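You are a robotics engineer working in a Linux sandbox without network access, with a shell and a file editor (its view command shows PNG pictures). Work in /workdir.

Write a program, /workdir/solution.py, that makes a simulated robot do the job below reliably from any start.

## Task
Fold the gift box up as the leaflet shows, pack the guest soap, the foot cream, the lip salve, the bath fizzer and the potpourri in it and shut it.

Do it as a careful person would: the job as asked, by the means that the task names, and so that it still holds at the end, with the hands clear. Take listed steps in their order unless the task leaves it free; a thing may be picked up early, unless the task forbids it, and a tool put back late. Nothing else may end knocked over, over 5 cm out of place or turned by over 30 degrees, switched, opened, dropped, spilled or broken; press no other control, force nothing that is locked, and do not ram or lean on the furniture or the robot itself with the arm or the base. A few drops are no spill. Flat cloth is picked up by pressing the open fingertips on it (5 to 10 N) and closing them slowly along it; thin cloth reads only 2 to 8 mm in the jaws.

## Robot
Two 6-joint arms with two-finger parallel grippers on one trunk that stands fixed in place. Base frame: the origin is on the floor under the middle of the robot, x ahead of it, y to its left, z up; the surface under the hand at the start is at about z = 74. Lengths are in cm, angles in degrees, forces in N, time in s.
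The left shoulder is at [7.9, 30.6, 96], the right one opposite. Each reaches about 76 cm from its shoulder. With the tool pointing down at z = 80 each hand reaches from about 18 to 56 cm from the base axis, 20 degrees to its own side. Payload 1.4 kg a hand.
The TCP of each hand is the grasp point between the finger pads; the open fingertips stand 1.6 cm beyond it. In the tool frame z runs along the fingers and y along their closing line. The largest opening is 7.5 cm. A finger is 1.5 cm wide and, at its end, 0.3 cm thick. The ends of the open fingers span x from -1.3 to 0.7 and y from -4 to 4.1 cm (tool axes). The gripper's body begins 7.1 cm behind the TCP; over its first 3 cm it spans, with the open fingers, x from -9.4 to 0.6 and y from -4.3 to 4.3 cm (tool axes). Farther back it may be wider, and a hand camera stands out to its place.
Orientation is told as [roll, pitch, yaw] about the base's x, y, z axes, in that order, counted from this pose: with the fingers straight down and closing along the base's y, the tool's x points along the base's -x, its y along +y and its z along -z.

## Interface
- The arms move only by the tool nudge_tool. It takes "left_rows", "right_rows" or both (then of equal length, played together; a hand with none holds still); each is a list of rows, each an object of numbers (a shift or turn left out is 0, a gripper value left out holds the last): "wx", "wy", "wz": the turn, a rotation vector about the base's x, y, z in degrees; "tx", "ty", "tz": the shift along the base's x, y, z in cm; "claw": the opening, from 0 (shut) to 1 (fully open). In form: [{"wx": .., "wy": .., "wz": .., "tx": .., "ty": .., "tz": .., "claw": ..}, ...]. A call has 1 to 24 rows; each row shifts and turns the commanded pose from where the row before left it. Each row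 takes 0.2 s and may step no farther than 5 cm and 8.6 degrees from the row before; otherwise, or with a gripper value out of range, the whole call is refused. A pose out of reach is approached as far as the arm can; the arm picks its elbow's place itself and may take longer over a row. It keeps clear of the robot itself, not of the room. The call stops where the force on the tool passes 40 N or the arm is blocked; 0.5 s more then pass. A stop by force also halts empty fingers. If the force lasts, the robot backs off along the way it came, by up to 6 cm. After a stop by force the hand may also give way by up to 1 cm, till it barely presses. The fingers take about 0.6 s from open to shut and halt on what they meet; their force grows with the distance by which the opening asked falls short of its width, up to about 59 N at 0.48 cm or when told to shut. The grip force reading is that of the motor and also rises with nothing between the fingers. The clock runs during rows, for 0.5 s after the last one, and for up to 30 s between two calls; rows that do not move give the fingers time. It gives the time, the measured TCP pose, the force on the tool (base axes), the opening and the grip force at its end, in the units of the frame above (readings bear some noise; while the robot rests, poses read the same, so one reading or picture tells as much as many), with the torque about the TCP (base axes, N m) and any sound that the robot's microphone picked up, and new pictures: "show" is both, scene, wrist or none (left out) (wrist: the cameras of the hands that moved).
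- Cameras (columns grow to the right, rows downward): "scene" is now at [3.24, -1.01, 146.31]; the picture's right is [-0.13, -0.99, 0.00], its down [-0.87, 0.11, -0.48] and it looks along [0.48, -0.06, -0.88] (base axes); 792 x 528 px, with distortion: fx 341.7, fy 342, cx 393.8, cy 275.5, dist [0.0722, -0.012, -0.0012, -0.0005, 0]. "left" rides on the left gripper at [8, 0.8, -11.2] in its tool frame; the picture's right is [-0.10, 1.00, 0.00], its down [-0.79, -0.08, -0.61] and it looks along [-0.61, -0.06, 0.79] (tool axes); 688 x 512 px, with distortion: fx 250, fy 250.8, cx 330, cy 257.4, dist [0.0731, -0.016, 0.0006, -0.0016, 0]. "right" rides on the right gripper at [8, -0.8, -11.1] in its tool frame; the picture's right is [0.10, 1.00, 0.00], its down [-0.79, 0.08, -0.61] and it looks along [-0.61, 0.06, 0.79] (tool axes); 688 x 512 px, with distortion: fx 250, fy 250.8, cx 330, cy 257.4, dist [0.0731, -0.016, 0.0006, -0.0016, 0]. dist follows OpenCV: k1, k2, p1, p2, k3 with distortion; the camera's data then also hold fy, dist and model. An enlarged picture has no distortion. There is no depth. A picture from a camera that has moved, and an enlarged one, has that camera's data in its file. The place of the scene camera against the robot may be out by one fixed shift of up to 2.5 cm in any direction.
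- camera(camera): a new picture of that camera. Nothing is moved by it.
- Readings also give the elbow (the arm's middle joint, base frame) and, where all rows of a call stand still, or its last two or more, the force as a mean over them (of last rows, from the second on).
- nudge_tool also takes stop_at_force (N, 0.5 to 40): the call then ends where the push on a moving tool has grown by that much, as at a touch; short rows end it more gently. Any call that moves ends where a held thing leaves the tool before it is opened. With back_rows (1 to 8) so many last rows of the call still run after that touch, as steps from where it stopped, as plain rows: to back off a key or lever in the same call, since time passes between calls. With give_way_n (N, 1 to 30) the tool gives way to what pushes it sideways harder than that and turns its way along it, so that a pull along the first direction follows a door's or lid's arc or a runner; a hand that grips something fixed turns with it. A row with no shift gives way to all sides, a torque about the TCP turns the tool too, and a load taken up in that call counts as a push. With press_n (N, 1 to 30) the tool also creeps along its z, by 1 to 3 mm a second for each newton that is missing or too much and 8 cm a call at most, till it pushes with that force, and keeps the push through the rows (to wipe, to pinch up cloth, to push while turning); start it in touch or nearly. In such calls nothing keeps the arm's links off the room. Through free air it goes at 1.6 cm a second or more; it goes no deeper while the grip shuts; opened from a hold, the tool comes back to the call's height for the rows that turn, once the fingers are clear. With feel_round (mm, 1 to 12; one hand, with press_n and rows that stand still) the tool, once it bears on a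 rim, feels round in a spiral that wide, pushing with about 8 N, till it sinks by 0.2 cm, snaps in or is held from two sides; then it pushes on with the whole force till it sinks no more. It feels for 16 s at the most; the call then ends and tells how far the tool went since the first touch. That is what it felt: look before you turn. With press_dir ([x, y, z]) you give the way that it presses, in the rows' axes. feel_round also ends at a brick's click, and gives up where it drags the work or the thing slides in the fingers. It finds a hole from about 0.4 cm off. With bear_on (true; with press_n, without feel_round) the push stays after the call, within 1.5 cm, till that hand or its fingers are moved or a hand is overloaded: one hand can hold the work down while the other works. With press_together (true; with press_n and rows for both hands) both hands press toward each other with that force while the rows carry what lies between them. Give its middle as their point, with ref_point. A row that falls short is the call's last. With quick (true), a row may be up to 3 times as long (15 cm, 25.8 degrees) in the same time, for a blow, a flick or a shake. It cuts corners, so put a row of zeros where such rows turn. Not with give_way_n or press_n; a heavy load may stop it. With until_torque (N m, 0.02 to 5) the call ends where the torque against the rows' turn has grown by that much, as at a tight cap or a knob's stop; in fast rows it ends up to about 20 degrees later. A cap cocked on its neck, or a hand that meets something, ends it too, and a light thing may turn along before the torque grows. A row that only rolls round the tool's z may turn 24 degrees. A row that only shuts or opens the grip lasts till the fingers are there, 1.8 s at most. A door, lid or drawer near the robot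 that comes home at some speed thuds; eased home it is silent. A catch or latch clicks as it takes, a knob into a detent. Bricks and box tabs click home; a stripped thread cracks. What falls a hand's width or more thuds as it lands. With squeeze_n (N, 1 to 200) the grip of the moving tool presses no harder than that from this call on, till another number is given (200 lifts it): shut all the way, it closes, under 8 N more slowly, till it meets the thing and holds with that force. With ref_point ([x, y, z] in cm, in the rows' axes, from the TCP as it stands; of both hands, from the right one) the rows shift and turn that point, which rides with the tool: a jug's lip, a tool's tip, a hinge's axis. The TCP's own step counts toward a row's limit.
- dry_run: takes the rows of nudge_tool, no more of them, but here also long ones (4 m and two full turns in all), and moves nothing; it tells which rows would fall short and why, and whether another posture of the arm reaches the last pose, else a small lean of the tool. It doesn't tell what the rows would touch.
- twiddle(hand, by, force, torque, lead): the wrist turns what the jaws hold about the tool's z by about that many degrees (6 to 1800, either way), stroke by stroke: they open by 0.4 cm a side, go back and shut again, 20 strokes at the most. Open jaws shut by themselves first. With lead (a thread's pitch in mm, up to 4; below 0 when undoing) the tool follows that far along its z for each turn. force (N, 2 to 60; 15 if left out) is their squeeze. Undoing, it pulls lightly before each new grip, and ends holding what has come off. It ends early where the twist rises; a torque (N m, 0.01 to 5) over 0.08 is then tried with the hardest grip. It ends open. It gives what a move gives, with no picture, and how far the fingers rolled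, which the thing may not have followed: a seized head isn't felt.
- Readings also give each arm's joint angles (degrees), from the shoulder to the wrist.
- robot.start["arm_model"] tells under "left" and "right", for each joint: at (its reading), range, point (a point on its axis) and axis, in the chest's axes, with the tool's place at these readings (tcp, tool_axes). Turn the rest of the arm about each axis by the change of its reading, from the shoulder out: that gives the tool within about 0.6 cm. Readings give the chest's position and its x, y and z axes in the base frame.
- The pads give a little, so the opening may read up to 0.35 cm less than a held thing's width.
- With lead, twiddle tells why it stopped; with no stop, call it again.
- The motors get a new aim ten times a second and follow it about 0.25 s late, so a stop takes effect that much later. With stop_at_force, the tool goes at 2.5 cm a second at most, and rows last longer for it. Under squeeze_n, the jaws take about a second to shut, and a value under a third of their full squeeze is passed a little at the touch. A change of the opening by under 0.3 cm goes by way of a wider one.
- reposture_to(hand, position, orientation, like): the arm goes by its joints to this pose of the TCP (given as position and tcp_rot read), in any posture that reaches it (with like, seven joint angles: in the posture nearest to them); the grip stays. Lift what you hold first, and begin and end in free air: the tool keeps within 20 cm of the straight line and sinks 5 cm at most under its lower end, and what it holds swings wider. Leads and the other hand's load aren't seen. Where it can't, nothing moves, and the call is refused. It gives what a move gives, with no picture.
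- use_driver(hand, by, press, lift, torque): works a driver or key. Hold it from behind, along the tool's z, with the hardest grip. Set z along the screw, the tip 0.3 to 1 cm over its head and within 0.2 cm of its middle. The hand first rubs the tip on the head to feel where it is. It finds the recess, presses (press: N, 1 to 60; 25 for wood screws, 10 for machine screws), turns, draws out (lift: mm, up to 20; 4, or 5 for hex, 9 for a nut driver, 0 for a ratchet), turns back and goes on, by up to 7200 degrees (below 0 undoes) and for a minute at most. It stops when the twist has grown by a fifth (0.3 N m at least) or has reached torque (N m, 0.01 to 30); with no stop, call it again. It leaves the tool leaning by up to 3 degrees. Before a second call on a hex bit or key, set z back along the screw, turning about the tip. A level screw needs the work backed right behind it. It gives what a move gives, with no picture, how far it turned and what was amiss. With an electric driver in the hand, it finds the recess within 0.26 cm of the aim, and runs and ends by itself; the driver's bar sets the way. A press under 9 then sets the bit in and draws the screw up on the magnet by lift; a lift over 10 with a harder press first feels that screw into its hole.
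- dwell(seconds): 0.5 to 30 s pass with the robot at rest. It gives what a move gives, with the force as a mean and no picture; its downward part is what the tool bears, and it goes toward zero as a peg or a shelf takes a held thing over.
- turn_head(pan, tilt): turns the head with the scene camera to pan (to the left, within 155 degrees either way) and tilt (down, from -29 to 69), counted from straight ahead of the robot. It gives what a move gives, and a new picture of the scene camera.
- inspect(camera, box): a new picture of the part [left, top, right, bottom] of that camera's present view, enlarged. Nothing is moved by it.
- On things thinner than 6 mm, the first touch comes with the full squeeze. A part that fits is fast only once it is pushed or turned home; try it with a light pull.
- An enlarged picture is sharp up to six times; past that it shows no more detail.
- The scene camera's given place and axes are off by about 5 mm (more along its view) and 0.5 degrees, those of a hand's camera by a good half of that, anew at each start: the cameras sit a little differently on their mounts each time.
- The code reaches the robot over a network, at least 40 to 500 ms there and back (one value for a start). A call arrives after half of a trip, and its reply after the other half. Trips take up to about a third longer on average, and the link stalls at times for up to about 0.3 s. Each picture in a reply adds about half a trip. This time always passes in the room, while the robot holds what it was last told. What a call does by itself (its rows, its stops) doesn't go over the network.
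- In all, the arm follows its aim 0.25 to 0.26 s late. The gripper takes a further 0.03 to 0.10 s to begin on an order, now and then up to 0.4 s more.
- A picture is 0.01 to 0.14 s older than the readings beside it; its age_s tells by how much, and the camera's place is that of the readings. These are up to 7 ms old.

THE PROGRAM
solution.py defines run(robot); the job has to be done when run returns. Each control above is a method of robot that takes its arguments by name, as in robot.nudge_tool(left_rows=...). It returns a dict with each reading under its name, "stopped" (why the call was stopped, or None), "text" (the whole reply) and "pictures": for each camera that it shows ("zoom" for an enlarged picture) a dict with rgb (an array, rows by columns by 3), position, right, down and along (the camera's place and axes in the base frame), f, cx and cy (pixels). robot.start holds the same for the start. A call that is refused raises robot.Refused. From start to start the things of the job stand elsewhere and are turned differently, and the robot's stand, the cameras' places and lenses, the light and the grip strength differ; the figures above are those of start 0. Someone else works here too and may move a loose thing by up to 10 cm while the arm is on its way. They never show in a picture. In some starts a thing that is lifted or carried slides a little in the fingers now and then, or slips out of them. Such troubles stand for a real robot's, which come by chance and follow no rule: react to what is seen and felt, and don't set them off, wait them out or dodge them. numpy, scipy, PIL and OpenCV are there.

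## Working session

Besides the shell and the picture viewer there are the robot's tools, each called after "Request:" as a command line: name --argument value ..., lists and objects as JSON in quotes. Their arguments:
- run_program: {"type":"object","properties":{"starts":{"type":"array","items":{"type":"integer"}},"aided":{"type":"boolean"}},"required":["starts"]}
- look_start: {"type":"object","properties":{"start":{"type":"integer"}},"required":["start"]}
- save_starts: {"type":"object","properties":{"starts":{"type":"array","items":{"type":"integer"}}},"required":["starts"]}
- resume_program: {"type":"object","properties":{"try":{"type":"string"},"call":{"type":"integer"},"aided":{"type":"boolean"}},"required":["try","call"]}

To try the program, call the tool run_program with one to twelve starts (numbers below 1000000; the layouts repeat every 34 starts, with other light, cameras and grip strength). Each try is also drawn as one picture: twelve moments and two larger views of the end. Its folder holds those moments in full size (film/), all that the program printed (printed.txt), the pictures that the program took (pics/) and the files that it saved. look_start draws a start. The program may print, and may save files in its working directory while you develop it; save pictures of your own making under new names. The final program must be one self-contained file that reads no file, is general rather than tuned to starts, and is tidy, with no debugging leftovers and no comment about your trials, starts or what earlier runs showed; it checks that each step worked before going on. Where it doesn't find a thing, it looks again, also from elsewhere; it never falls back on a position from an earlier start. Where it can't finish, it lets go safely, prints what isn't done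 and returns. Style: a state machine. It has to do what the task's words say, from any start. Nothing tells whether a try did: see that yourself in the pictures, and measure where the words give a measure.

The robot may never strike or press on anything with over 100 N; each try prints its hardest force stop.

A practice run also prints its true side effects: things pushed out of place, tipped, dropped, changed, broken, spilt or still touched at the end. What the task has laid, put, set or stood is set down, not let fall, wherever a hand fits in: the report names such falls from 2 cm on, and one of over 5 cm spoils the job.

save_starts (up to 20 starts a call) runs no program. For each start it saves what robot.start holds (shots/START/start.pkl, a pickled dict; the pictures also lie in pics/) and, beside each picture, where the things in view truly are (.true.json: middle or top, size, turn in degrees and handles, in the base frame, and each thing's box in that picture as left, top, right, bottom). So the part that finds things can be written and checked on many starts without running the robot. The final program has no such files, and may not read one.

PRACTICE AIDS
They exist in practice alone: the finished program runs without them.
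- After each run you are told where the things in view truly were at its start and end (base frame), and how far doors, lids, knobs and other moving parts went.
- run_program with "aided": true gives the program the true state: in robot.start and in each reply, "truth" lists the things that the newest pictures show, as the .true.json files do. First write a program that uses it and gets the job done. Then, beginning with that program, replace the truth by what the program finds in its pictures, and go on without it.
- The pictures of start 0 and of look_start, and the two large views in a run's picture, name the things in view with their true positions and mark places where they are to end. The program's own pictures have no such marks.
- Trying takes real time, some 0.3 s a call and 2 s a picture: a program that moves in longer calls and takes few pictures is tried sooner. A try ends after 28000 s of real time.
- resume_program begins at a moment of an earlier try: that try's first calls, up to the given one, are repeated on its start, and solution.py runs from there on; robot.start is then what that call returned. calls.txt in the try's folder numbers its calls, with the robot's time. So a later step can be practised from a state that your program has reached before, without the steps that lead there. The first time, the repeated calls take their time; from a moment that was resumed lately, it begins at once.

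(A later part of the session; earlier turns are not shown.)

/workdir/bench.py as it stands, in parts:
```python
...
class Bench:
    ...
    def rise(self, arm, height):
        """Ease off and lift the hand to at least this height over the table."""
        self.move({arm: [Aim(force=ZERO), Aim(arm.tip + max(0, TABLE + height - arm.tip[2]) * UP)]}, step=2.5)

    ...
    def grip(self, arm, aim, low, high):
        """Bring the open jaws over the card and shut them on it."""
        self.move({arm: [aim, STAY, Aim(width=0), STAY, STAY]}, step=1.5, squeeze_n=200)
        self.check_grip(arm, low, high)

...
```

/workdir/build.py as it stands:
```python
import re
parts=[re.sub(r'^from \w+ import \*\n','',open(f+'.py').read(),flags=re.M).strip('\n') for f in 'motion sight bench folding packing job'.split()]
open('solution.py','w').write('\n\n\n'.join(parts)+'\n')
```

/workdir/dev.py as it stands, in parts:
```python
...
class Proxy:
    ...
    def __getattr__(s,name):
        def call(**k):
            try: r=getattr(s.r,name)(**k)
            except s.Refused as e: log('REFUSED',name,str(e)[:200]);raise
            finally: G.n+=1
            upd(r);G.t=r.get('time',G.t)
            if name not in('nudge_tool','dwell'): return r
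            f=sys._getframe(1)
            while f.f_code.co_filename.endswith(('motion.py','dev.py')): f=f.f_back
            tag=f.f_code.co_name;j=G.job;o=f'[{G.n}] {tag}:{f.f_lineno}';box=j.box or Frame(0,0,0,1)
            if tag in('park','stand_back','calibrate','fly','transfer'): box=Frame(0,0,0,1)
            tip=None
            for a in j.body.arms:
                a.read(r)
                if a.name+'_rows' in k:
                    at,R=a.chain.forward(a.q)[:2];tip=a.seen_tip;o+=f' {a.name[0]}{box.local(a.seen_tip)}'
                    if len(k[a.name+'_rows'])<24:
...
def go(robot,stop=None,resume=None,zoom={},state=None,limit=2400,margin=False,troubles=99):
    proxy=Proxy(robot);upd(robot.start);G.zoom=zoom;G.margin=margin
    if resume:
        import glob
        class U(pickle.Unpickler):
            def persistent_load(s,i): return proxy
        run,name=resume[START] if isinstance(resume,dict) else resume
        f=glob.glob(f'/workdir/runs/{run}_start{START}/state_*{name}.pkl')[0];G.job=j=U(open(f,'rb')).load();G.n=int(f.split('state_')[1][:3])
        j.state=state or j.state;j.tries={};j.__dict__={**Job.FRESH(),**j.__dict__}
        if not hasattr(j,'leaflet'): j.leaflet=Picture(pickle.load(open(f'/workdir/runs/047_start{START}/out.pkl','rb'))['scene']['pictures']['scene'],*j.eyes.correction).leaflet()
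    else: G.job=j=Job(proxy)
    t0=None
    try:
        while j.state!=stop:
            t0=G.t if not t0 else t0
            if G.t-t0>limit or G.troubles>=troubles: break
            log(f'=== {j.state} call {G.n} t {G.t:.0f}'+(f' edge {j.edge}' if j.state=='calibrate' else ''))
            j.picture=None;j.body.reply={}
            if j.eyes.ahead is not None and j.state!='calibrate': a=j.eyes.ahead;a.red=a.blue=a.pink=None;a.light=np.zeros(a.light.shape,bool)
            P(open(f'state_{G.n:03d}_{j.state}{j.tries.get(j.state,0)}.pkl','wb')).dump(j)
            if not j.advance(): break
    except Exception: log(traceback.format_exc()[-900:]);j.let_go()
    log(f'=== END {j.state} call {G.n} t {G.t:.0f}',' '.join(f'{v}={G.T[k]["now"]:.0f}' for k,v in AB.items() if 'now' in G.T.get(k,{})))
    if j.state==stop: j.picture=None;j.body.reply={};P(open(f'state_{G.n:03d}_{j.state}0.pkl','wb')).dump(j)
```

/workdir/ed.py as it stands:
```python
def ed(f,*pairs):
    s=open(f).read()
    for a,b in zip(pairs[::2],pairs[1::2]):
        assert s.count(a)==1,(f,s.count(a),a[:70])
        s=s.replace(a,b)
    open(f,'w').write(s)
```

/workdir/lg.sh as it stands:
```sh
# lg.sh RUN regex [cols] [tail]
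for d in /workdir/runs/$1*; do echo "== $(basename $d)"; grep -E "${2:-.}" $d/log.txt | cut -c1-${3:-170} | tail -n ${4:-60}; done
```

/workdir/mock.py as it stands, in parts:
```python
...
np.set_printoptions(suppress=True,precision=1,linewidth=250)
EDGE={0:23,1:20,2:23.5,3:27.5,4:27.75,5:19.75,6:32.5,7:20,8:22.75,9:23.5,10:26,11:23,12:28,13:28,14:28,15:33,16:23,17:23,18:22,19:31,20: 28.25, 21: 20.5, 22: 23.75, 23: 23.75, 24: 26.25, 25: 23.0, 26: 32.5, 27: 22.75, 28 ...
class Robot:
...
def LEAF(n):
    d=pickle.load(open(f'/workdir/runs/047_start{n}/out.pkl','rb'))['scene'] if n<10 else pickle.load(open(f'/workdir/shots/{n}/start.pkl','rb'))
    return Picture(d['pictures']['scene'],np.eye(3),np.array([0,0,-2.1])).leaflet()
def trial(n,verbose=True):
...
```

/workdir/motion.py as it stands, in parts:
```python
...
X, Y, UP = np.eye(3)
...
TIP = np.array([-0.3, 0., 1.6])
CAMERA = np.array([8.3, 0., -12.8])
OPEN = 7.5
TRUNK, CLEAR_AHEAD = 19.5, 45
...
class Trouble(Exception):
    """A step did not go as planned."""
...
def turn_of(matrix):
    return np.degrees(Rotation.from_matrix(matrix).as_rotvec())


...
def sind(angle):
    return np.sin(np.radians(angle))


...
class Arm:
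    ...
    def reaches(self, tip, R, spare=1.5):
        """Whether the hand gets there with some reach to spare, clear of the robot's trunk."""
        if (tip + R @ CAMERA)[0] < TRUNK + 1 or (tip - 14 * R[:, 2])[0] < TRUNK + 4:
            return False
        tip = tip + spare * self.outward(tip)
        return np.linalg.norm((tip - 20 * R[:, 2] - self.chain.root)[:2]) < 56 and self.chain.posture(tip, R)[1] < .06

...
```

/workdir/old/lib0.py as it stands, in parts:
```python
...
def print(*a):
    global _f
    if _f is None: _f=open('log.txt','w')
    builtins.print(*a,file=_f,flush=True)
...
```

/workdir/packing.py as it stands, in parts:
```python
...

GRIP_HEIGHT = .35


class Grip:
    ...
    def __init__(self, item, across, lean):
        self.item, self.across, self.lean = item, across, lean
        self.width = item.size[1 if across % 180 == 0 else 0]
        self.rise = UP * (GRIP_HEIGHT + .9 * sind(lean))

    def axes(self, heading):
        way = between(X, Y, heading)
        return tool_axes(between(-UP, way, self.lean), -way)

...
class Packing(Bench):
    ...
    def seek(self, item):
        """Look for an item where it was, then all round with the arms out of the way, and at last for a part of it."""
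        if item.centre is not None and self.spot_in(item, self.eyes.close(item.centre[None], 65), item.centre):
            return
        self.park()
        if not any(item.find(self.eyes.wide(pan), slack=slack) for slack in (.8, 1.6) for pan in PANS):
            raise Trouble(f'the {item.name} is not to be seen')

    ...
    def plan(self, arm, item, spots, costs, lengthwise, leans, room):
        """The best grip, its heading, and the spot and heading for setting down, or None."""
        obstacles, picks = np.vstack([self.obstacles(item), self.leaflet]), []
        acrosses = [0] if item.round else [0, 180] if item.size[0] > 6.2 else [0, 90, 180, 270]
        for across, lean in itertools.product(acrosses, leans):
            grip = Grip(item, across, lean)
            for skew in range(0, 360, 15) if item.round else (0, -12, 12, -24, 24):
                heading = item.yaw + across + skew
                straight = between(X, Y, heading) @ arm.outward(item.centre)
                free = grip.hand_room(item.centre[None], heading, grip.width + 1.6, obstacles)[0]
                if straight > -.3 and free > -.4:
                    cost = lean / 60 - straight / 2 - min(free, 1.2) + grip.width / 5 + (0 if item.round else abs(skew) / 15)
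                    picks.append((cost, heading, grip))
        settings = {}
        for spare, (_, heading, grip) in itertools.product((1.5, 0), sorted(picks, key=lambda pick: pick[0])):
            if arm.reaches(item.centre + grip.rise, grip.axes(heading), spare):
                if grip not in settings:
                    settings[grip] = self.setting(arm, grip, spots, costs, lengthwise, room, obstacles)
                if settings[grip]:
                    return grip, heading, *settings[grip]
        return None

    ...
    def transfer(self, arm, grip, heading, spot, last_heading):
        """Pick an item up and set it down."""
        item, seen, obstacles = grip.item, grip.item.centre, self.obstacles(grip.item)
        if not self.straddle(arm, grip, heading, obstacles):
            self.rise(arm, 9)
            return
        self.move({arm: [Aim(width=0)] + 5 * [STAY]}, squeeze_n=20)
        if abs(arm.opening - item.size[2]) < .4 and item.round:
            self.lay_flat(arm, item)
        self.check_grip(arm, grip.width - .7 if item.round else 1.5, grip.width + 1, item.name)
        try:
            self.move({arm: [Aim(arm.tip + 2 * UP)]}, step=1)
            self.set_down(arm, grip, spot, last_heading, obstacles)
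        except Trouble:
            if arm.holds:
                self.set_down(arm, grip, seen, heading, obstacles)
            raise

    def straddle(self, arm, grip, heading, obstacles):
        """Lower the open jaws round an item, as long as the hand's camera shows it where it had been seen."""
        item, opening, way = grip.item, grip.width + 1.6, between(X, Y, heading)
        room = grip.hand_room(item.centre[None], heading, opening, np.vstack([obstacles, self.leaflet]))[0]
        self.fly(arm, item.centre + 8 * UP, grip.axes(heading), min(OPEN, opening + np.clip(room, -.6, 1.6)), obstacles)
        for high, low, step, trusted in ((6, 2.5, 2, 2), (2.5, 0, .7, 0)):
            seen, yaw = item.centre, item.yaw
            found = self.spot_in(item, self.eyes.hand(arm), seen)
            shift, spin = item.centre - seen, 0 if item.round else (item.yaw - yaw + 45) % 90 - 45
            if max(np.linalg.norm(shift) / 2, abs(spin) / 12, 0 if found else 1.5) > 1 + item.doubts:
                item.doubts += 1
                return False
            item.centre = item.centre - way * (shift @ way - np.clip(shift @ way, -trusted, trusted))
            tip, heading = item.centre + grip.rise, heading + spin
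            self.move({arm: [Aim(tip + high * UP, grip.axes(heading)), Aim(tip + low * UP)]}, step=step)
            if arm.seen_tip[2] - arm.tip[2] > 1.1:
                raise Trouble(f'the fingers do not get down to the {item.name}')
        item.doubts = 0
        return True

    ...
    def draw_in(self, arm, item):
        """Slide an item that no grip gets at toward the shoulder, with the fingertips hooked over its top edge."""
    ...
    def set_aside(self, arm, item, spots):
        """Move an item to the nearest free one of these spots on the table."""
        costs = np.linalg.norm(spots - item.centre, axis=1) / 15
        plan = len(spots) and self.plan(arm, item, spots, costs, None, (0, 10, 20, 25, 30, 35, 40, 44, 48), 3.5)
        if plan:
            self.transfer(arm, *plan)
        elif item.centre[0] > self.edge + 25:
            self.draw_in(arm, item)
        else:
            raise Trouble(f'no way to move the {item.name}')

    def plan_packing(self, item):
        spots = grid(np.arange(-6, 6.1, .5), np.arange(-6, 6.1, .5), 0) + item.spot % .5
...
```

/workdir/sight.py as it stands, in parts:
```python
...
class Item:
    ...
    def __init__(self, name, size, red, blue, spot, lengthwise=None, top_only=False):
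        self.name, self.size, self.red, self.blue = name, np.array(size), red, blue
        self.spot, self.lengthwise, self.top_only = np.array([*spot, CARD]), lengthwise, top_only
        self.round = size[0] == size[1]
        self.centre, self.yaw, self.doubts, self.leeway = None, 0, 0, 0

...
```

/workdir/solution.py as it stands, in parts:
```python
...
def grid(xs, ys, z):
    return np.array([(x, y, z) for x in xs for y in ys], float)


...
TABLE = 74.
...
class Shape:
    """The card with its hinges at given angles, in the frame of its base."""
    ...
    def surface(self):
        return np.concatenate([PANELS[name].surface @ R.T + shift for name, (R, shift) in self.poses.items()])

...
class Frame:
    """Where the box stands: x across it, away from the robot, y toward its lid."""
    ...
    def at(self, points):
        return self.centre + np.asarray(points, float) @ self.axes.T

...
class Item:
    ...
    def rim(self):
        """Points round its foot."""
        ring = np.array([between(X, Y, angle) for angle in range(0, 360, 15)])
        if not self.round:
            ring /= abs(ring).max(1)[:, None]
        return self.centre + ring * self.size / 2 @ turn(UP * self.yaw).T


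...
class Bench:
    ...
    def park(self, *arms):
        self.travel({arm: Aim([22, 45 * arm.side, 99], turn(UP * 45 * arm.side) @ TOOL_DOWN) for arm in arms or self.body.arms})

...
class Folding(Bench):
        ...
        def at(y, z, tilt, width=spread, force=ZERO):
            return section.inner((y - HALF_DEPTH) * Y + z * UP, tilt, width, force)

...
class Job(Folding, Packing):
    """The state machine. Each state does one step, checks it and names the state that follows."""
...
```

```bash
cd /workdir && cat ed.py && python3 - <<'E'
from ed import ed
ed('motion.py',"CAMERA = np.array([8.3, 0., -12.8])\n","CAMERA, FLANK = np.array([[8.3, 0., -12.8], [-9., 0., -11.]])\n",
"        if (tip + R @ CAMERA)[0] < TRUNK + 1 or (tip - 14 * R[:, 2])[0] < TRUNK + 4:\n",
"        if any((tip + R @ part)[0] < TRUNK + gap for part, gap in ((CAMERA, 1), (-14 * UP, 4), (FLANK, 5.5))):\n")
ed('packing.py',"(GRIP_HEIGHT + .9 * sind(lean))","(GRIP_HEIGHT + .9 * abs(sind(lean)))",
"""                if straight > -.3 and free > -.4:
                    cost = lean / 60 - straight / 2 - min(free, 1.2) + grip.width / 5 + (0 if item.round else abs(skew) / 15)
                    picks.append((cost, heading, grip))
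""","""                failed = sum(max(0, 1 - np.linalg.norm(turn_of(grip.axes(heading) @ R.T)) / 30) for R in item.failed)
                if straight > -.3 and free > -.4 and failed < 1.5:
                    cost = max(lean / 60, -lean / 20) - straight / 2 - min(free, 1.2) + grip.width / 5 + failed
                    picks.append((cost + (0 if item.round else abs(skew) / 15), heading, grip))
""",
"""        if not self.straddle(arm, grip, heading, obstacles):
            self.rise(arm, 9)
            return
""","""        try:
            if not self.straddle(arm, grip, heading, obstacles):
                self.rise(arm, 9)
                return
        except Trouble:
            item.failed.append(grip.axes(heading))
            raise
""",
"        item.doubts = 0\n        return True","        item.doubts, item.failed = 0, []\n        return True",
"(0, 10, 20, 25, 30, 35, 40, 44, 48), 3.5)","LEANS, 3.5)",
"GRIP_HEIGHT = .35\n","GRIP_HEIGHT = .35\nLEANS = -35, -28, -20, -10, 0, 10, 20, 25, 30, 35, 40, 44, 48\n",
"""        else:
            raise Trouble(f'no way to move the {item.name}')""","""        else:
            item.failed = []
            raise Trouble(f'no way to move the {item.name}')""")
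ed('sight.py',"self.centre, self.yaw, self.doubts, self.leeway = None, 0, 0, 0","self.centre, self.yaw, self.doubts, self.leeway, self.failed = None, 0, 0, 0, []")
ed('mock.py',"29: 32.25}","29: 32.25,30:27.75,31:32.5,32:20,33:27.25}")
ed('dev.py',"        if not hasattr(j,'leaflet')","        for i in j.items: i.failed=[]\n        if not hasattr(j,'leaflet')")
E
nproc; time python3 mock.py v 32 21 2>&1 | cut -c1-700
```

```text
def ed(f,*pairs):
    s=open(f).read()
    for a,b in zip(pairs[::2],pairs[1::2]):
        assert s.count(a)==1,(f,s.count(a),a[:70])
        s=s.replace(a,b)
    open(f,'w').write(s)
2
32 done t=903 {'hold_for_lid:298 deg': 7, 'turn_flap:259 deg': 5} LEAFnear_s.pressl:79=3.9body near_s.catchr:54=5.7body-cam LEAFnear_s.risel:62=3.9body far_si.catchl:54=5.7fore-j5 square.push_overr:101=5.4body-body square.push_overl:104=4.6body-body square.riser:62=4.3body-body front.raise_frontr:141=3.5body-body lid.crease_lidl:216=4.4cam-fore flap.turn_flapl:259=3.4j5-j5
     izzer[32 37]a0l0h11>[32 48]h30 ourri[57 29]a0l10h357>[31 -14]h285 izzer[32 48]a0l20h30>[40 -13]h270 salve[44 -40]a0l10h340>[-0.6 0.2]h45 ourri[31 -14]a180l10h105>[4. 4.9]h0 izzer[40 -13]a0l15h90>[-4.2 4.8]h45 soap[23 -38]NONE soap[23 -38]NONE soap[23 -38]NONE soap[23 -38]a180l-10h290>[36 -39]h0 soap[36 -39]a180l10h0>[5. -2.3]h90 cream[39 -54]a180l10h40>[-2.2 -4.8]h0
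21 done t=910 {} 
     ourri[35 27]a180l0h33>[34 48]h30 izzer[24 15]a0l0h292>[45 48]h30 ourri[34 48]a180l10h30>[31 -14]h285 izzer[45 48]a0l20h30>[40 -13]h270 salve[49 -57]a0l10h335>[-0.6 0.2]h45 ourri[31 -14]a0l10h105>[4. 4.9]h0 izzer[40 -13]a0l15h90>[-4.2 4.8]h45 soap[26 -46]a90l10h274>[4.5 -2.3]h0 cream[41 -44]a0l10h65>[-2.2 -4.8]h0
real	0m12.649s
user	0m12.782s
sys	0m0.060s
```

```bash
cd /workdir && python3 - <<'E'
from ed import ed
ed('packing.py',"""            self.transfer(arm, *plan)
        elif item.centre[0] > self.edge + 25:
            self.draw_in(arm, item)
        else:
            item.failed = []
            raise Trouble(f'no way to move the {item.name}')
""","""            self.transfer(arm, *plan)
            return
        item.failed = []
        if item.centre[0] < self.edge + 25:
            raise Trouble(f'no way to move the {item.name}')
        self.draw_in(arm, item)
""")
E
cat > probe.py <<'E'
import dev,packing
from dev import *
def test(s):
    item=s.items[3];arm=s.body.arms[1];k=s.tries['test']
    if k>5: return 'done'
    packing.LEANS=([-10],[-20],[-28],[-35],[-20])[k-1]
    s.park();s.seek(item)
    spots=grid(np.arange(36,50,1.5) if k%2 else np.arange(21.5,25,1),-np.arange(33,48,1.5),TABLE)
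    s.set_aside(arm,item,spots);s.park();s.seek(item)
    return 'test'
Job.test=test;Job.clear=lambda s:'test'
def run(robot): dev.go(robot,troubles=4)
E
printf "import sys; sys.path.insert(0,'/workdir')\nfrom probe import run\n" > solution.py
cat > mc.py <<'E'
# random layouts through the offline mock: python3 mc.py first last
import mock,sys,io,contextlib
from mock import *
load=json.load
def layout(seed):
    rng=np.random.default_rng(seed);n=seed%34;T={}
    for f in glob.glob(f'/workdir/shots/{n}/pics/*.true.json'):
        d=load(open(f))
        for t in (d if isinstance(d,list) else d.get('things',d)): T[t['name']]=t
    b=T['gift box'];box=Frame(*b['centre'][:2],(b['yaw']+90)%180-90,1 if abs(b['yaw'])<90 else -1);L=LEAF(n)
    taken=np.vstack([box.at(Shape({}).surface()),L[L[:,2]<84]])[:,:2];edge=EDGE[n] if EDGE[n]>20.6 else 17
    for i in Job(Robot()).items:
        t=T[i.name]
        for _ in range(500):
            i.centre=np.r_[t['centre'][:2]+rng.uniform(-8,8,2),74];i.yaw=rng.uniform(-180,180)
            if edge+4.5<i.centre[0] and abs(i.centre[1])<58 and np.hypot(i.centre[0]-6,abs(i.centre[1])-30)<70 and cdist(np.vstack([i.rim(),i.centre])[:,:2],taken).min()>1.8: break
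        t['centre']=i.centre;t['yaw']=i.yaw;taken=np.vstack([taken,i.rim()[:,:2]])
    return n,list(T.values())
for seed in range(int(sys.argv[1]),int(sys.argv[2])):
    n,T=layout(seed);json.load=lambda f:T;o=io.StringIO()
    with contextlib.redirect_stdout(o): trial(n,'v')
    json.load=load;o=o.getvalue().splitlines();print(seed,'OK' if ' done ' in o[-2] else 'FAIL',o[-2][:400],set(o[:-2]) or '',flush=True)
    if ' done ' not in o[-2] or len(sys.argv)>3: print(o[-1][:1200],flush=True)
E
nohup python3 mc.py 0 136 > mc.log 2>&1 &
```

```text
(no output)
```

Request:
run_program --starts '[32,21]' --aided true

```text
start 32: the program ran to its end; ended at 218 s after 139 calls; force stops 0; side effects: none; picture: runs/092_start32/film.png
truly, at the start (base frame, cm): gift box middle [33.4, -11.0, 74.1], turned 0.0 degrees; guest soap middle [22.9, -38.4, 75.0], turned 110.0 degrees; gift box inside top [33.4, -10.9, 74.3], turned 0.0 degrees; foot cream middle [39.2, -54.0, 75.0], turned -140.0 degrees; lip salve middle [43.7, -39.7, 74.8], turned 10.0 degrees; bath fizzer middle [32.2, 36.7, 75.0], turned 41.0 degrees; potpourri middle [57.0, 28.7, 75.0], turned -3.0 degrees; gift box front wall middle [33.4, -22.8, 74.1], turned to -0.0 degrees (shut 90.0, open 0.0); gift box wall top middle [33.4, -25.6, 74.1], turned to -0.0 degrees (shut 90.0, open 0.0); gift box inner wall middle [33.4, -28.5, 74.1], turned to 0.0 degrees (shut 90.0, open 0.0); gift box left front ear middle [22.2, -22.8, 74.1], turned to -0.0 degrees (shut 90.0, open 0.0); gift box lid flap middle [33.3, 22.6, 74.1], turned to 0.0 degrees (shut 90.0, open 0.0); gift box right front ear middle [44.6, -22.8, 74.1], turned to -0.0 degrees (shut 90.0, open 0.0); gift box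 left side middle [22.2, -11.1, 74.1], turned to 0.0 degrees (shut 90.0, open 0.0); gift box right side middle [44.6, -11.0, 74.1], turned to 0.0 degrees (shut 90.0, open 0.0); gift box back wall middle [33.3, 0.7, 74.1], turned to -0.0 degrees (shut 90.0, open 0.0)
truly, at the end (base frame, cm): gift box middle [33.2, -11.3, 74.2], turned 0.0 degrees; guest soap middle [35.5, -33.2, 75.2], turned -165.0 degrees; gift box inside top [33.2, -11.1, 74.3], turned 0.0 degrees; foot cream middle [39.2, -54.0, 75.0], turned -140.0 degrees; lip salve middle [43.7, -39.7, 74.8], turned 10.0 degrees; bath fizzer middle [32.2, 36.7, 75.0], turned 41.0 degrees; potpourri middle [57.0, 28.7, 75.0], turned -3.0 degrees; gift box inner wall middle [33.1, -28.8, 74.1], turned to 0.0 degrees (shut 90.0, open 0.0); gift box left front ear middle [21.9, -23.0, 74.2], turned to 0.0 degrees (shut 90.0, open 0.0); gift box wall top middle [33.1, -25.9, 74.2], turned to -0.0 degrees (shut 90.0, open 0.0); gift box front wall middle [33.1, -23.0, 74.2], turned to 0.0 degrees (shut 90.0, open 0.0); gift box lid flap middle [33.4, 22.4, 74.1], turned to 0.0 degrees (shut 90.0, open 0.0); gift box right front ear middle [44.3, -23.1, 74.2], turned to 0.0 degrees (shut 90.0, open 0.0); gift box left lid wing middle [23.2, 12.0, 74.2], turned to 0.0 degrees (shut 90.0, open 0.0); gift box left side middle [22.0, -11.2, 74.2], turned to 0.0 degrees (shut 90.0, open 0.0); gift box lid middle [33.4, 11.6, 74.1], turned to 0.0 degrees (shut 90.0, open 0.0)
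truly, parts that move: gift box front wall turns from 90 (shut) to 0 (open) degrees: -0 at the start, -0 to -0 on the way, 0 at the end; gift box wall top turns from 90 (shut) to 0 (open) degrees: -0 at the start, -0 to -0 on the way, -0 at the end; gift box inner wall turns from 90 (shut) to 0 (open) degrees: 0 at the start, 0 to 0 on the way, 0 at the end; gift box left front ear turns from 90 (shut) to 0 (open) degrees: -0 at the start, -0 to -0 on the way, 0 at the end; gift box lid flap turns from 90 (shut) to 0 (open) degrees: 0 at the start, 0 to 0 on the way, 0 at the end; gift box right front ear turns from 90 (shut) to 0 (open) degrees: -0 at the start, -0 to -0 on the way, 0 at the end; gift box left side turns from 90 (shut) to 0 (open) degrees: 0 at the start, 0 to 0 on the way, 0 at the end; gift box right side turns from 90 (shut) to 0 (open) degrees: 0 at the start, 0 to 0 on the way, 0 at the end

start 21: the program ran to its end; ended at 201 s after 127 calls; force stops 0; side effects: none; picture: runs/092_start21/film.png
truly, at the start (base frame, cm): gift box middle [39.6, -15.1, 74.1], turned -5.0 degrees; guest soap middle [26.4, -46.4, 75.0], turned -176.0 degrees; gift box inside top [39.7, -14.9, 74.3], turned -5.0 degrees; foot cream middle [40.8, -44.3, 75.0], turned 65.0 degrees; lip salve middle [49.2, -57.4, 74.8], turned -25.0 degrees; bath fizzer middle [23.9, 14.6, 75.0], turned 112.0 degrees; potpourri middle [34.9, 26.8, 75.0], turned -147.0 degrees; gift box left back ear middle [29.5, -2.5, 74.1], turned to 0.0 degrees (shut 90.0, open 0.0); gift box left side middle [28.5, -14.1, 74.1], turned to 0.0 degrees (shut 90.0, open 0.0); gift box left lid wing middle [31.5, 9.0, 74.1], turned to 0.0 degrees (shut 90.0, open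 0.0); gift box back wall middle [40.7, -3.4, 74.1], turned to -0.0 degrees (shut 90.0, open 0.0); gift box lid middle [41.7, 7.7, 74.1], turned to 0.0 degrees (shut 90.0, open 0.0); gift box left front ear middle [27.4, -25.8, 74.1], turned to -0.0 degrees (shut 90.0, open 0.0); gift box right back ear middle [51.8, -4.5, 74.1], turned to 0.0 degrees (shut 90.0, open 0.0); gift box front wall middle [38.6, -26.8, 74.1], turned to -0.0 degrees (shut 90.0, open 0.0); gift box right side middle [50.8, -16.1, 74.1], turned to 0.0 degrees (shut 90.0, open 0.0)
truly, at the end (base frame, cm): gift box middle [39.6, -15.3, 74.2], turned -5.0 degrees; guest soap middle [21.3, -26.8, 75.0], turned 104.0 degrees; gift box inside top [39.6, -15.1, 74.3], turned -5.0 degrees; foot cream middle [40.8, -44.3, 75.0], turned 65.0 degrees; lip salve middle [49.2, -57.4, 74.8], turned -25.0 degrees; bath fizzer middle [23.9, 14.6, 75.0], turned 112.0 degrees; potpourri middle [34.9, 26.8, 75.0], turned -147.0 degrees; gift box left front ear middle [27.4, -26.0, 74.2], turned to -0.0 degrees (shut 90.0, open 0.0); gift box inner wall middle [38.0, -32.7, 74.2], turned to 0.1 degrees (shut 90.0, open 0.0); gift box wall top middle [38.3, -29.9, 74.2], turned to -0.0 degrees (shut 90.0, open 0.0); gift box front wall middle [38.5, -27.0, 74.2], turned to -0.0 degrees (shut 90.0, open 0.0); gift box left side middle [28.4, -14.3, 74.2], turned to -0.0 degrees (shut 90.0, open 0.0); gift box right front ear middle [49.7, -28.0, 74.2], turned to 0.0 degrees (shut 90.0, open 0.0); gift box lid flap middle [42.6, 18.2, 74.2], turned to -0.0 degrees (shut 90.0, open 0.0)
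truly, parts that move: gift box left back ear turns from 90 (shut) to 0 (open) degrees: 0 at the start, 0 to 0 on the way, 0 at the end; gift box left side turns from 90 (shut) to 0 (open) degrees: 0 at the start, 0 to 0 on the way, -0 at the end; gift box left lid wing turns from 90 (shut) to 0 (open) degrees: 0 at the start, 0 to 0 on the way, 0 at the end; gift box back wall turns from 90 (shut) to 0 (open) degrees: -0 at the start, -0 to -0 on the way, 0 at the end; gift box lid turns from 90 (shut) to 0 (open) degrees: 0 at the start, 0 to 0 on the way, 0 at the end; gift box left front ear turns from 90 (shut) to 0 (open) degrees: -0 at the start, -0 to -0 on the way, -0 at the end; gift box right back ear turns from 90 (shut) to 0 (open) degrees: 0 at the start, 0 to 0 on the way, 0 at the end; gift box front wall turns from 90 (shut) to 0 (open) degrees: -0 at the start, -0 to -0 on the way, -0 at the end
```

```bash
cd /workdir && python3 build.py; sh lg.sh 092 '===|PLAN|PRINT|Trace|!!|straddle|set_down|transfer|FIND.*hand' 190 48; cat mc.log | cut -c1-330 | grep -v '{} $' | tail -30
```

```text
== 092_start21
[51] straddle:145 r[-10.6 -32.4 0.6] e[-0.1 -0. 0.1] F[0 0 3] w7.22
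[52] transfer:119 r[26.8 -47. 0.5] e[-0.2 -0.1 -0.] F[-1 0 2] w3.96
[53] transfer:124 r[26.9 -47.1 2.4] e[-0.1 -0.1 -0.1] F[3 -2 -4] w3.96 soap[26.4 -46.5 76.9]-176
[57] FIND soap hand [36.4 -34.3] err [0.7 -0.3] 3
[58] set_down:189 r[-2.9 -19.1 2.1] e[-0. 0.1 0.1] F[0 -1 1] w3.96 soap[35.3 -33.9 76.7]-180t1
[59] set_down:190 r[-2.8 -19.1 0.7] e[0. 0.1 0.2] F[2 -1 3] w3.96 soap[35.3 -33.9 75.3]-180t1
[60] set_down:192 r[-2.7 -19.1 3.5] e[0.1 0.1 0.] F[0 0 -2] w5.06
=== test call 63 t 103
PLAN guest soap right across 0 lean -20 head 0 -> [24.5 -34.5] box[-14.1 -20.2] 330 cpu 0.0
[67] FIND soap hand [36. -34.5] err [0.7 -0.6] 0
[68] straddle:145 r[-2.6 -19.2 3.4] e[0.1 -0. 0.2] F[0 -1 1] w7.16
[69] FIND soap hand [36. -34.4] err [0.7 -0.5] 0
[70] straddle:145 r[-2.8 -19.1 0.8] e[-0.1 -0.1 0.2] F[-2 0 1] w7.16
[71] transfer:119 r[35.9 -34.3 0.8] e[-0.1 0.1 0.1] F[0 0 2] w3.96 box[39.6 -15.3 -5.]
[72] transfer:124 r[35.8 -34.3 2.5] e[-0.2 0.1 -0.1] F[4 -1 -3] w3.96 soap[35.2 -33.8 77.]-180t1
[76] FIND soap hand [24.8 -34.3] err [0.8 -0.3] 4
[77] set_down:189 r[-14.3 -20.1 2.3] e[-0.1 0.1 0.1] F[-1 0 2] w3.96 soap[23.8 -33.9 76.8]150t1
[78] set_down:190 r[-14.2 -20.1 0.5] e[-0. 0.1 -0.1] F[-3 1 2] w3.96 soap[23.9 -33.9 75.1]150t1
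[79] set_down:192 r[-14.1 -20.1 3.8] e[0.2 0.1 0.1] F[-1 1 -2] w5.06
=== test call 82 t 132
PLAN guest soap right across 180 lean -28 head 332 -> [36. -33.] box[-2.8 -17.7] 0 cpu 0.0
[86] FIND soap hand [24.4 -34.3] err [0.5 -0.4] 0
[87] straddle:145 r[-14.2 -20.1 3.4] e[-0. -0. 0.1] F[-1 -1 1] w7.16
[88] FIND soap hand [24.3 -34.3] err [0.4 -0.4] 0
[89] straddle:145 r[-14.5 -20. 0.9] e[-0.2 0.1 0.2] F[-3 1 4] w7.16
[90] transfer:119 r[24.1 -34.3 0.7] e[-0.2 0.1 -0.] F[1 0 1] w3.96
[91] transfer:124 r[24.1 -34.2 2.7] e[-0.2 0.1 -0.] F[0 1 -4] w3.96 soap[23.8 -33.9 77.]150
[95] FIND soap hand [36.8 -33.] err [0.8 -0.5] 3
[96] set_down:189 r[-3.2 -17.7 2.3] e[-0. -0. 0.] F[-2 -1 0] w3.96 soap[35.4 -32.5 76.6]-180t1
[97] set_down:190 r[-3.2 -17.7 1.1] e[-0. -0. 0.3] F[2 0 2] w3.96 soap[35.3 -32.5 75.3]-180
[98] set_down:192 r[-3.4 -17.7 3.7] e[-0.3 -0. -0.1] F[2 0 -2] w5.06
=== test call 101 t 161
PLAN guest soap right across 90 lean -35 head 90 -> [24.5 -33.] box[-14.3 -18.7] 15 cpu 0.0
[105] FIND soap hand [35.9 -33.2] err [0.6 -0.7] 0
[106] straddle:145 r[-3.1 -17.9 3.3] e[-0.2 -0. -0.] F[0 -1 2] w7.45
[107] FIND soap hand [35.8 -33.2] err [0.5 -0.7] 0
[108] straddle:145 r[-3.1 -17.9 1.1] e[-0.2 -0. 0.2] F[-1 -2 3] w7.45
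[109] transfer:119 r[35.8 -33.2 0.9] e[-0.1 0. 0.1] F[0 -1 1] w5.76
[110] transfer:124 r[35.6 -33.2 2.9] e[-0.3 0. 0.] F[2 1 -4] w5.76 soap[35.1 -32.5 77.3]-179
[114] FIND soap hand [24.7 -32.9] err [0.4 -0.6] 0
[115] set_down:189 r[-14. -18.5 2.4] e[0.1 0.2 -0.] F[-3 0 1] w5.76 soap[24.3 -32.2 76.7]104t1
[116] set_down:190 r[-13.7 -18.5 0.9] e[0.5 0.2 0.1] F[0 0 1] w5.76 soap[24.6 -32.2 75.2]104t1
[117] set_down:192 r[-13.9 -18.5 3.9] e[0.3 0.2 0.] F[3 1 -2] w6.86
=== test call 120 t 192
PLAN guest soap right across 180 lean -20 head 282 -> [36. -33.] box[-2.8 -17.7] 0 cpu 0.0
[124] FIND soap hand [21.9 -27.] err [0.6 -0.2] 0
=== test call 127 t 200
=== END done call 127 t 200 Ns=-0 Fs=-0 Nfe=-0 Ffe=0 Nbe=0 Fbe=0 fw=-0 top=-0 in=0 bw=0 lid=0 Nw=0 Fw=0 flap=-0
== 092_start32
[67] FIND soap hand [35.8 -33.] err [0.6 0.2] 2
[68] straddle:145 r[1.7 -22.1 3.3] e[-0. -0. 0.1] F[-4 -1 2] w7.14
[69] FIND soap hand [35.7 -33.1] err [0.5 0.1] 2
[70] straddle:145 r[1.6 -22.1 0.7] e[-0.1 0.1 0.] F[2 -1 1] w7.14
[71] transfer:119 r[35.6 -33. 0.7] e[-0.1 0.1 -0.] F[-3 0 0] w3.99 box[33.3 -11.2 0.]
[72] transfer:124 r[35.5 -32.9 2.4] e[-0.2 0.2 -0.3] F[0 0 -3] w3.95 soap[35.1 -33.2 76.8]151t3
[76] FIND soap hand [24.9 -33.2] err [0.6 0.1] 3
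[77] set_down:189 r[-9.8 -21.9 2.1] e[0. -0.1 -0.1] F[-1 -1 3] w3.95 soap[24. -33.2 76.6]150t2
[78] set_down:190 r[-9.9 -21.9 0.6] e[-0. -0.1 -0.1] F[1 0 2] w3.95 soap[23.9 -33.1 75.1]150t2
[79] set_down:192 r[-9.7 -22. 3.7] e[0.1 -0.2 0.] F[1 0 -4] w5.05 box[33.4 -10.9 0.]
=== test call 82 t 131
PLAN guest soap right across 180 lean -28 head 332 -> [36. -39.] box[1.9 -28.] 300 cpu 0.1
[86] FIND soap hand [24.3 -33.] err [0.4 0.1] 2
[87] straddle:145 r[-9.6 -21.8 3.4] e[0.2 0.1 0.1] F[0 0 2] w7.18
[88] FIND soap hand [24.3 -33.] err [0.4 0.1] 0
[89] straddle:145 r[-9.9 -21.8 0.8] e[-0.1 0.1 -0.] F[1 0 2] w7.18
[90] transfer:119 r[24.3 -32.7 0.8] e[-0. 0.3 0.] F[0 1 2] w3.95 box[33.2 -11.3 0.]
[91] transfer:124 r[24.5 -32.8 2.7] e[0.2 0.1 -0.1] F[3 -1 -4] w3.95 soap[24.2 -33. 76.9]149t1
[95] FIND soap hand [36.5 -39.5] err [0.8 0.1] 3
[96] set_down:189 r[1.7 -27.9 2.2] e[-0. -0.2 -0.1] F[0 0 2] w3.95 soap[35.3 -39.3 76.4]119t1
[97] set_down:190 r[1.7 -27.7 0.8] e[-0.1 0. 0.] F[1 -1 0] w3.95 soap[35.2 -39.2 75.]119
[98] set_down:192 r[1.5 -27.5 3.6] e[-0.2 0.2 -0.2] F[1 0 -3] w5.05
=== test call 101 t 160
PLAN guest soap right across 180 lean -35 head 298 -> [23.5 -34.5] box[-10.6 -23.4] 315 cpu 0.0
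[105] FIND soap hand [35.9 -38.9] err [0.7 0.3] 1
[106] straddle:145 r[1.8 -28. 3.4] e[-0. -0.1 0.] F[0 -1 2] w6.65
[107] FIND soap hand [35.9 -38.9] err [0.7 0.3] 1
[108] straddle:145 r[1.6 -27.8 0.8] e[-0.2 0.1 -0.] F[-6 2 3] w6.65
[109] transfer:119 r[36. -38.9 0.7] e[0.1 -0. -0.2] F[1 -2 1] w3.95
[110] transfer:124 r[35.8 -38.8 2.5] e[-0.2 0.1 -0.3] F[3 -2 -2] w3.95 soap[35. -39.1 76.8]119
[114] FIND soap hand [23.4 -34.6] err [0.7 0.2] 2
[115] set_down:189 r[-10.7 -23.6 2.2] e[-0.1 -0.2 -0.1] F[-1 -1 1] w3.95 soap[22.8 -34.8 76.6]134
[116] set_down:190 r[-10.7 -23.5 0.7] e[-0.1 -0.1 -0.2] F[0 -2 0] w3.95 soap[22.8 -34.8 75.]134
[117] set_down:192 r[-10.8 -23.4 3.7] e[-0.2 -0.1 -0.2] F[2 -2 -2] w5.05
=== test call 120 t 188
PLAN guest soap right across 180 lean -20 head 315 -> [36. -33.] box[2. -22.] 15 cpu 0.0
[124] FIND soap hand [23.3 -34.5] err [0.5 0.3] 1
[125] straddle:145 r[-10.9 -23.3 3.2] e[-0.1 0.1 0.1] F[1 -1 2] w7.14
[126] FIND soap hand [23.3 -34.6] err [0.5 0.2] 1
[127] straddle:145 r[-11. -23.3 0.6] e[-0.2 0.1 -0.] F[0 0 1] w7.14
[128] transfer:119 r[23. -34.2 0.5] e[-0.3 0.3 -0.2] F[0 -1 1] w3.95
[129] transfer:124 r[23.4 -34.5 2.6] e[0.2 0. -0.] F[0 0 -3] w3.95 soap[23.2 -35. 77.1]134
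[133] FIND soap hand [36.6 -33.2] err [0.5 -0.2] -4
[134] set_down:189 r[1.5 -22.2 1.9] e[-0.2 -0.1 -0.2] F[-1 0 0] w3.95 soap[35.4 -33.1 76.4]-165t1
[135] set_down:190 r[1.7 -22.2 0.8] e[0.1 -0.1 0.1] F[1 -1 3] w3.95 soap[35.6 -33.1 75.3]-165t1
[136] set_down:192 r[1.7 -22.2 3.6] e[0.1 -0.1 -0.1] F[-1 -1 -1] w5.05
=== test call 139 t 218
=== END done call 139 t 218 Ns=0 Fs=0 Nfe=0 Ffe=0 Nbe=0 Fbe=0 fw=0 top=-0 in=0 bw=-1 lid=0 Nw=0 Fw=0 flap=0
25 OK 25 done t=904 {}  
26 OK 26 done t=955 {}  
27 OK 27 done t=935 {}  
28 OK 28 done t=934 {}  
29 OK 29 done t=932 {}  
30 OK 30 done t=889 {}  
31 OK 31 done t=993 {}  
32 OK 32 done t=929 {}  
33 OK 33 done t=921 {}  
34 OK 0 done t=919 {}  
35 OK 1 done t=854 {}  
36 OK 2 done t=915 {}  
37 OK 3 done t=937 {}  
38 OK 4 done t=938 {}  
39 OK 5 done t=902 {} LEAFclear.flyr:210=2.1body LEAFclear.straddler:145=1.6body LEAFclear.transferr:119=1.6body 
40 OK 6 done t=972 {}  
41 OK 7 done t=940 {} LEAFhand_o.straddler:145=4.3body LEAFhand_o.transferr:124=4.2body 
42 OK 8 done t=940 {} LEAFpack.flyr:210=1.8body LEAFpack.straddler:145=1.7body LEAFpack.transferr:124=1.7body 
43 OK 9 done t=880 {}  
44 FAIL 10 pack t=1078 {'back_off:44 deg': 8}  {'pack: the foot cream is out of reach'}
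     ourri[45 30]a0l0h328>[49 48]h30 izzer[43 40]a0l0h18>[37 48]h30 ourri[49 48]a0l10h30>[31 -14]h285 izzer[37 48]a0l20h30>[40 -13]h270 salve[36 -54]a0l10h326>[-0.6 0.2]h45 ourri[31 -14]a180l10h105>[4. 4.9]h0 izzer[40 -13]a0l15h90>[-4.2 4.8]h45 soap[34 -46]a90l10h344>[4.5 -2.3]h0 cream[76 -30]NONE cream[76 -30]NONE cream[76 -30]
45 OK 11 done t=914 {}  
46 OK 12 done t=890 {}  
47 OK 13 done t=902 {}  
48 OK 14 done t=922 {}  
49 OK 15 done t=918 {}  
50 OK 16 done t=925 {}  
51 OK 17 done t=916 {}  
52 OK 18 done t=902 {}  
53 OK 19 done t=953 {}  
```

```bash
cd /workdir; sleep 420; wc -l mc.log; cut -c1-420 mc.log | grep -vE '\{\} *$' | tail -32
```

```text
123 mc.log
0 OK 0 done t=919 {'hold_for_lid:298 deg': 7, 'turn_flap:259 deg': 5} near_s.catchr:54=5.5body-cam far_si.catchl:54=5.7fore-j5 square.push_overr:101=5.4body-body square.push_overl:104=4.6body-body square.riser:62=4.3body-body front.raise_frontr:141=3.5body-body lid.crease_lidl:216=4.4cam-fore flap.turn_flapl:259=3.4j5-j5 
1 OK 1 done t=923 {} LEAFnear_s.pressl:79=1.6body LEAFnear_s.risel:62=1.6body 
5 OK 5 done t=880 {} LEAFnear_s.pressl:79=4.1body LEAFnear_s.risel:62=4.1body 
6 OK 6 done t=922 {'roll_side:73 deg': 5, 'turn_flap:260 deg': 4}  
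7 OK 7 done t=963 {} near_s.catchl:54=5.6body-cam far_si.catchr:54=5.7fore-j5 square.risel:62=4.3body-body front.raise_frontl:141=3.5body-body LEAFhand_o.straddler:145=2.7body LEAFhand_o.transferr:119=2.7body LEAFhand_o.flyr:210=3.8body lid.crease_lidr:216=4.4cam-fore flap.turn_flapr:259=3.4j5-j5 
8 OK 8 done t=976 {} LEAFpack.flyr:213=-1.4body LEAFpack.draw_inr:176=-2.3cam LEAFpack.riser:62=-0.9fing LEAFpack.parkr:65=1.7fing LEAFpack.straddler:145=-0.9fing LEAFpack.transferr:124=-0.8fing 
19 OK 19 done t=954 {} LEAFpack.straddler:145=3.7body LEAFpack.transferr:119=3.7body LEAFpack.flyr:210=4.2body 
39 OK 5 done t=902 {} LEAFclear.flyr:210=2.1body LEAFclear.straddler:145=1.6body LEAFclear.transferr:119=1.6body 
41 OK 7 done t=940 {} LEAFhand_o.straddler:145=4.3body LEAFhand_o.transferr:124=4.2body 
42 OK 8 done t=940 {} LEAFpack.flyr:210=1.8body LEAFpack.straddler:145=1.7body LEAFpack.transferr:124=1.7body 
44 FAIL 10 pack t=1078 {'back_off:44 deg': 8}  {'pack: the foot cream is out of reach'}
     ourri[45 30]a0l0h328>[49 48]h30 izzer[43 40]a0l0h18>[37 48]h30 ourri[49 48]a0l10h30>[31 -14]h285 izzer[37 48]a0l20h30>[40 -13]h270 salve[36 -54]a0l10h326>[-0.6 0.2]h45 ourri[31 -14]a180l10h105>[4. 4.9]h0 izzer[40 -13]a0l15h90>[-4.2 4.8]h45 soap[34 -46]a90l10h344>[4.5 -2.3]h0 cream[76 -30]NONE cream[76 -30]NONE cream[76 -30]NONE cream[76 -30]NONE cream[76 -30]NONE cream[76 -30]NONE cream[76 -30]NONE cream[76 -30]
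59 OK 25 done t=904 {} LEAFpack.straddler:145=4.5body LEAFpack.transferr:119=4.5body 
64 OK 30 done t=916 {} LEAFhand_o.straddlel:145=3.6fing LEAFhand_o.transferl:119=3.6fing 
68 OK 0 done t=910 {'fly:210 deg': 3}  
76 OK 8 done t=960 {} LEAFpack.parkr:65=0.8fing 
99 OK 31 done t=987 {} LEAFhand_o.flyl:213=4.9fing LEAFhand_o.draw_inl:176=2.7fing 
109 OK 7 done t=939 {} LEAFhand_o.flyr:210=4.5body 
110 OK 8 done t=942 {} LEAFpack.flyr:210=0.9body LEAFpack.straddler:145=1.0body 
114 OK 12 done t=942 {} LEAFclear.straddler:145=4.9body LEAFclear.transferr:119=4.9body 
```

```bash
cd /workdir && pkill -f mc.py; python3 build.py && cp solution.py old/sol_1150.py && python3 -m pyflakes solution.py; python3 -c "import solution"; head -5 solution.py
```

```text
"""Folds the gift box, packs it and shuts it. Lengths are in cm, angles in degrees, forces in N."""
import contextlib
import itertools
import re
python3.13: No module named pyflakes
```

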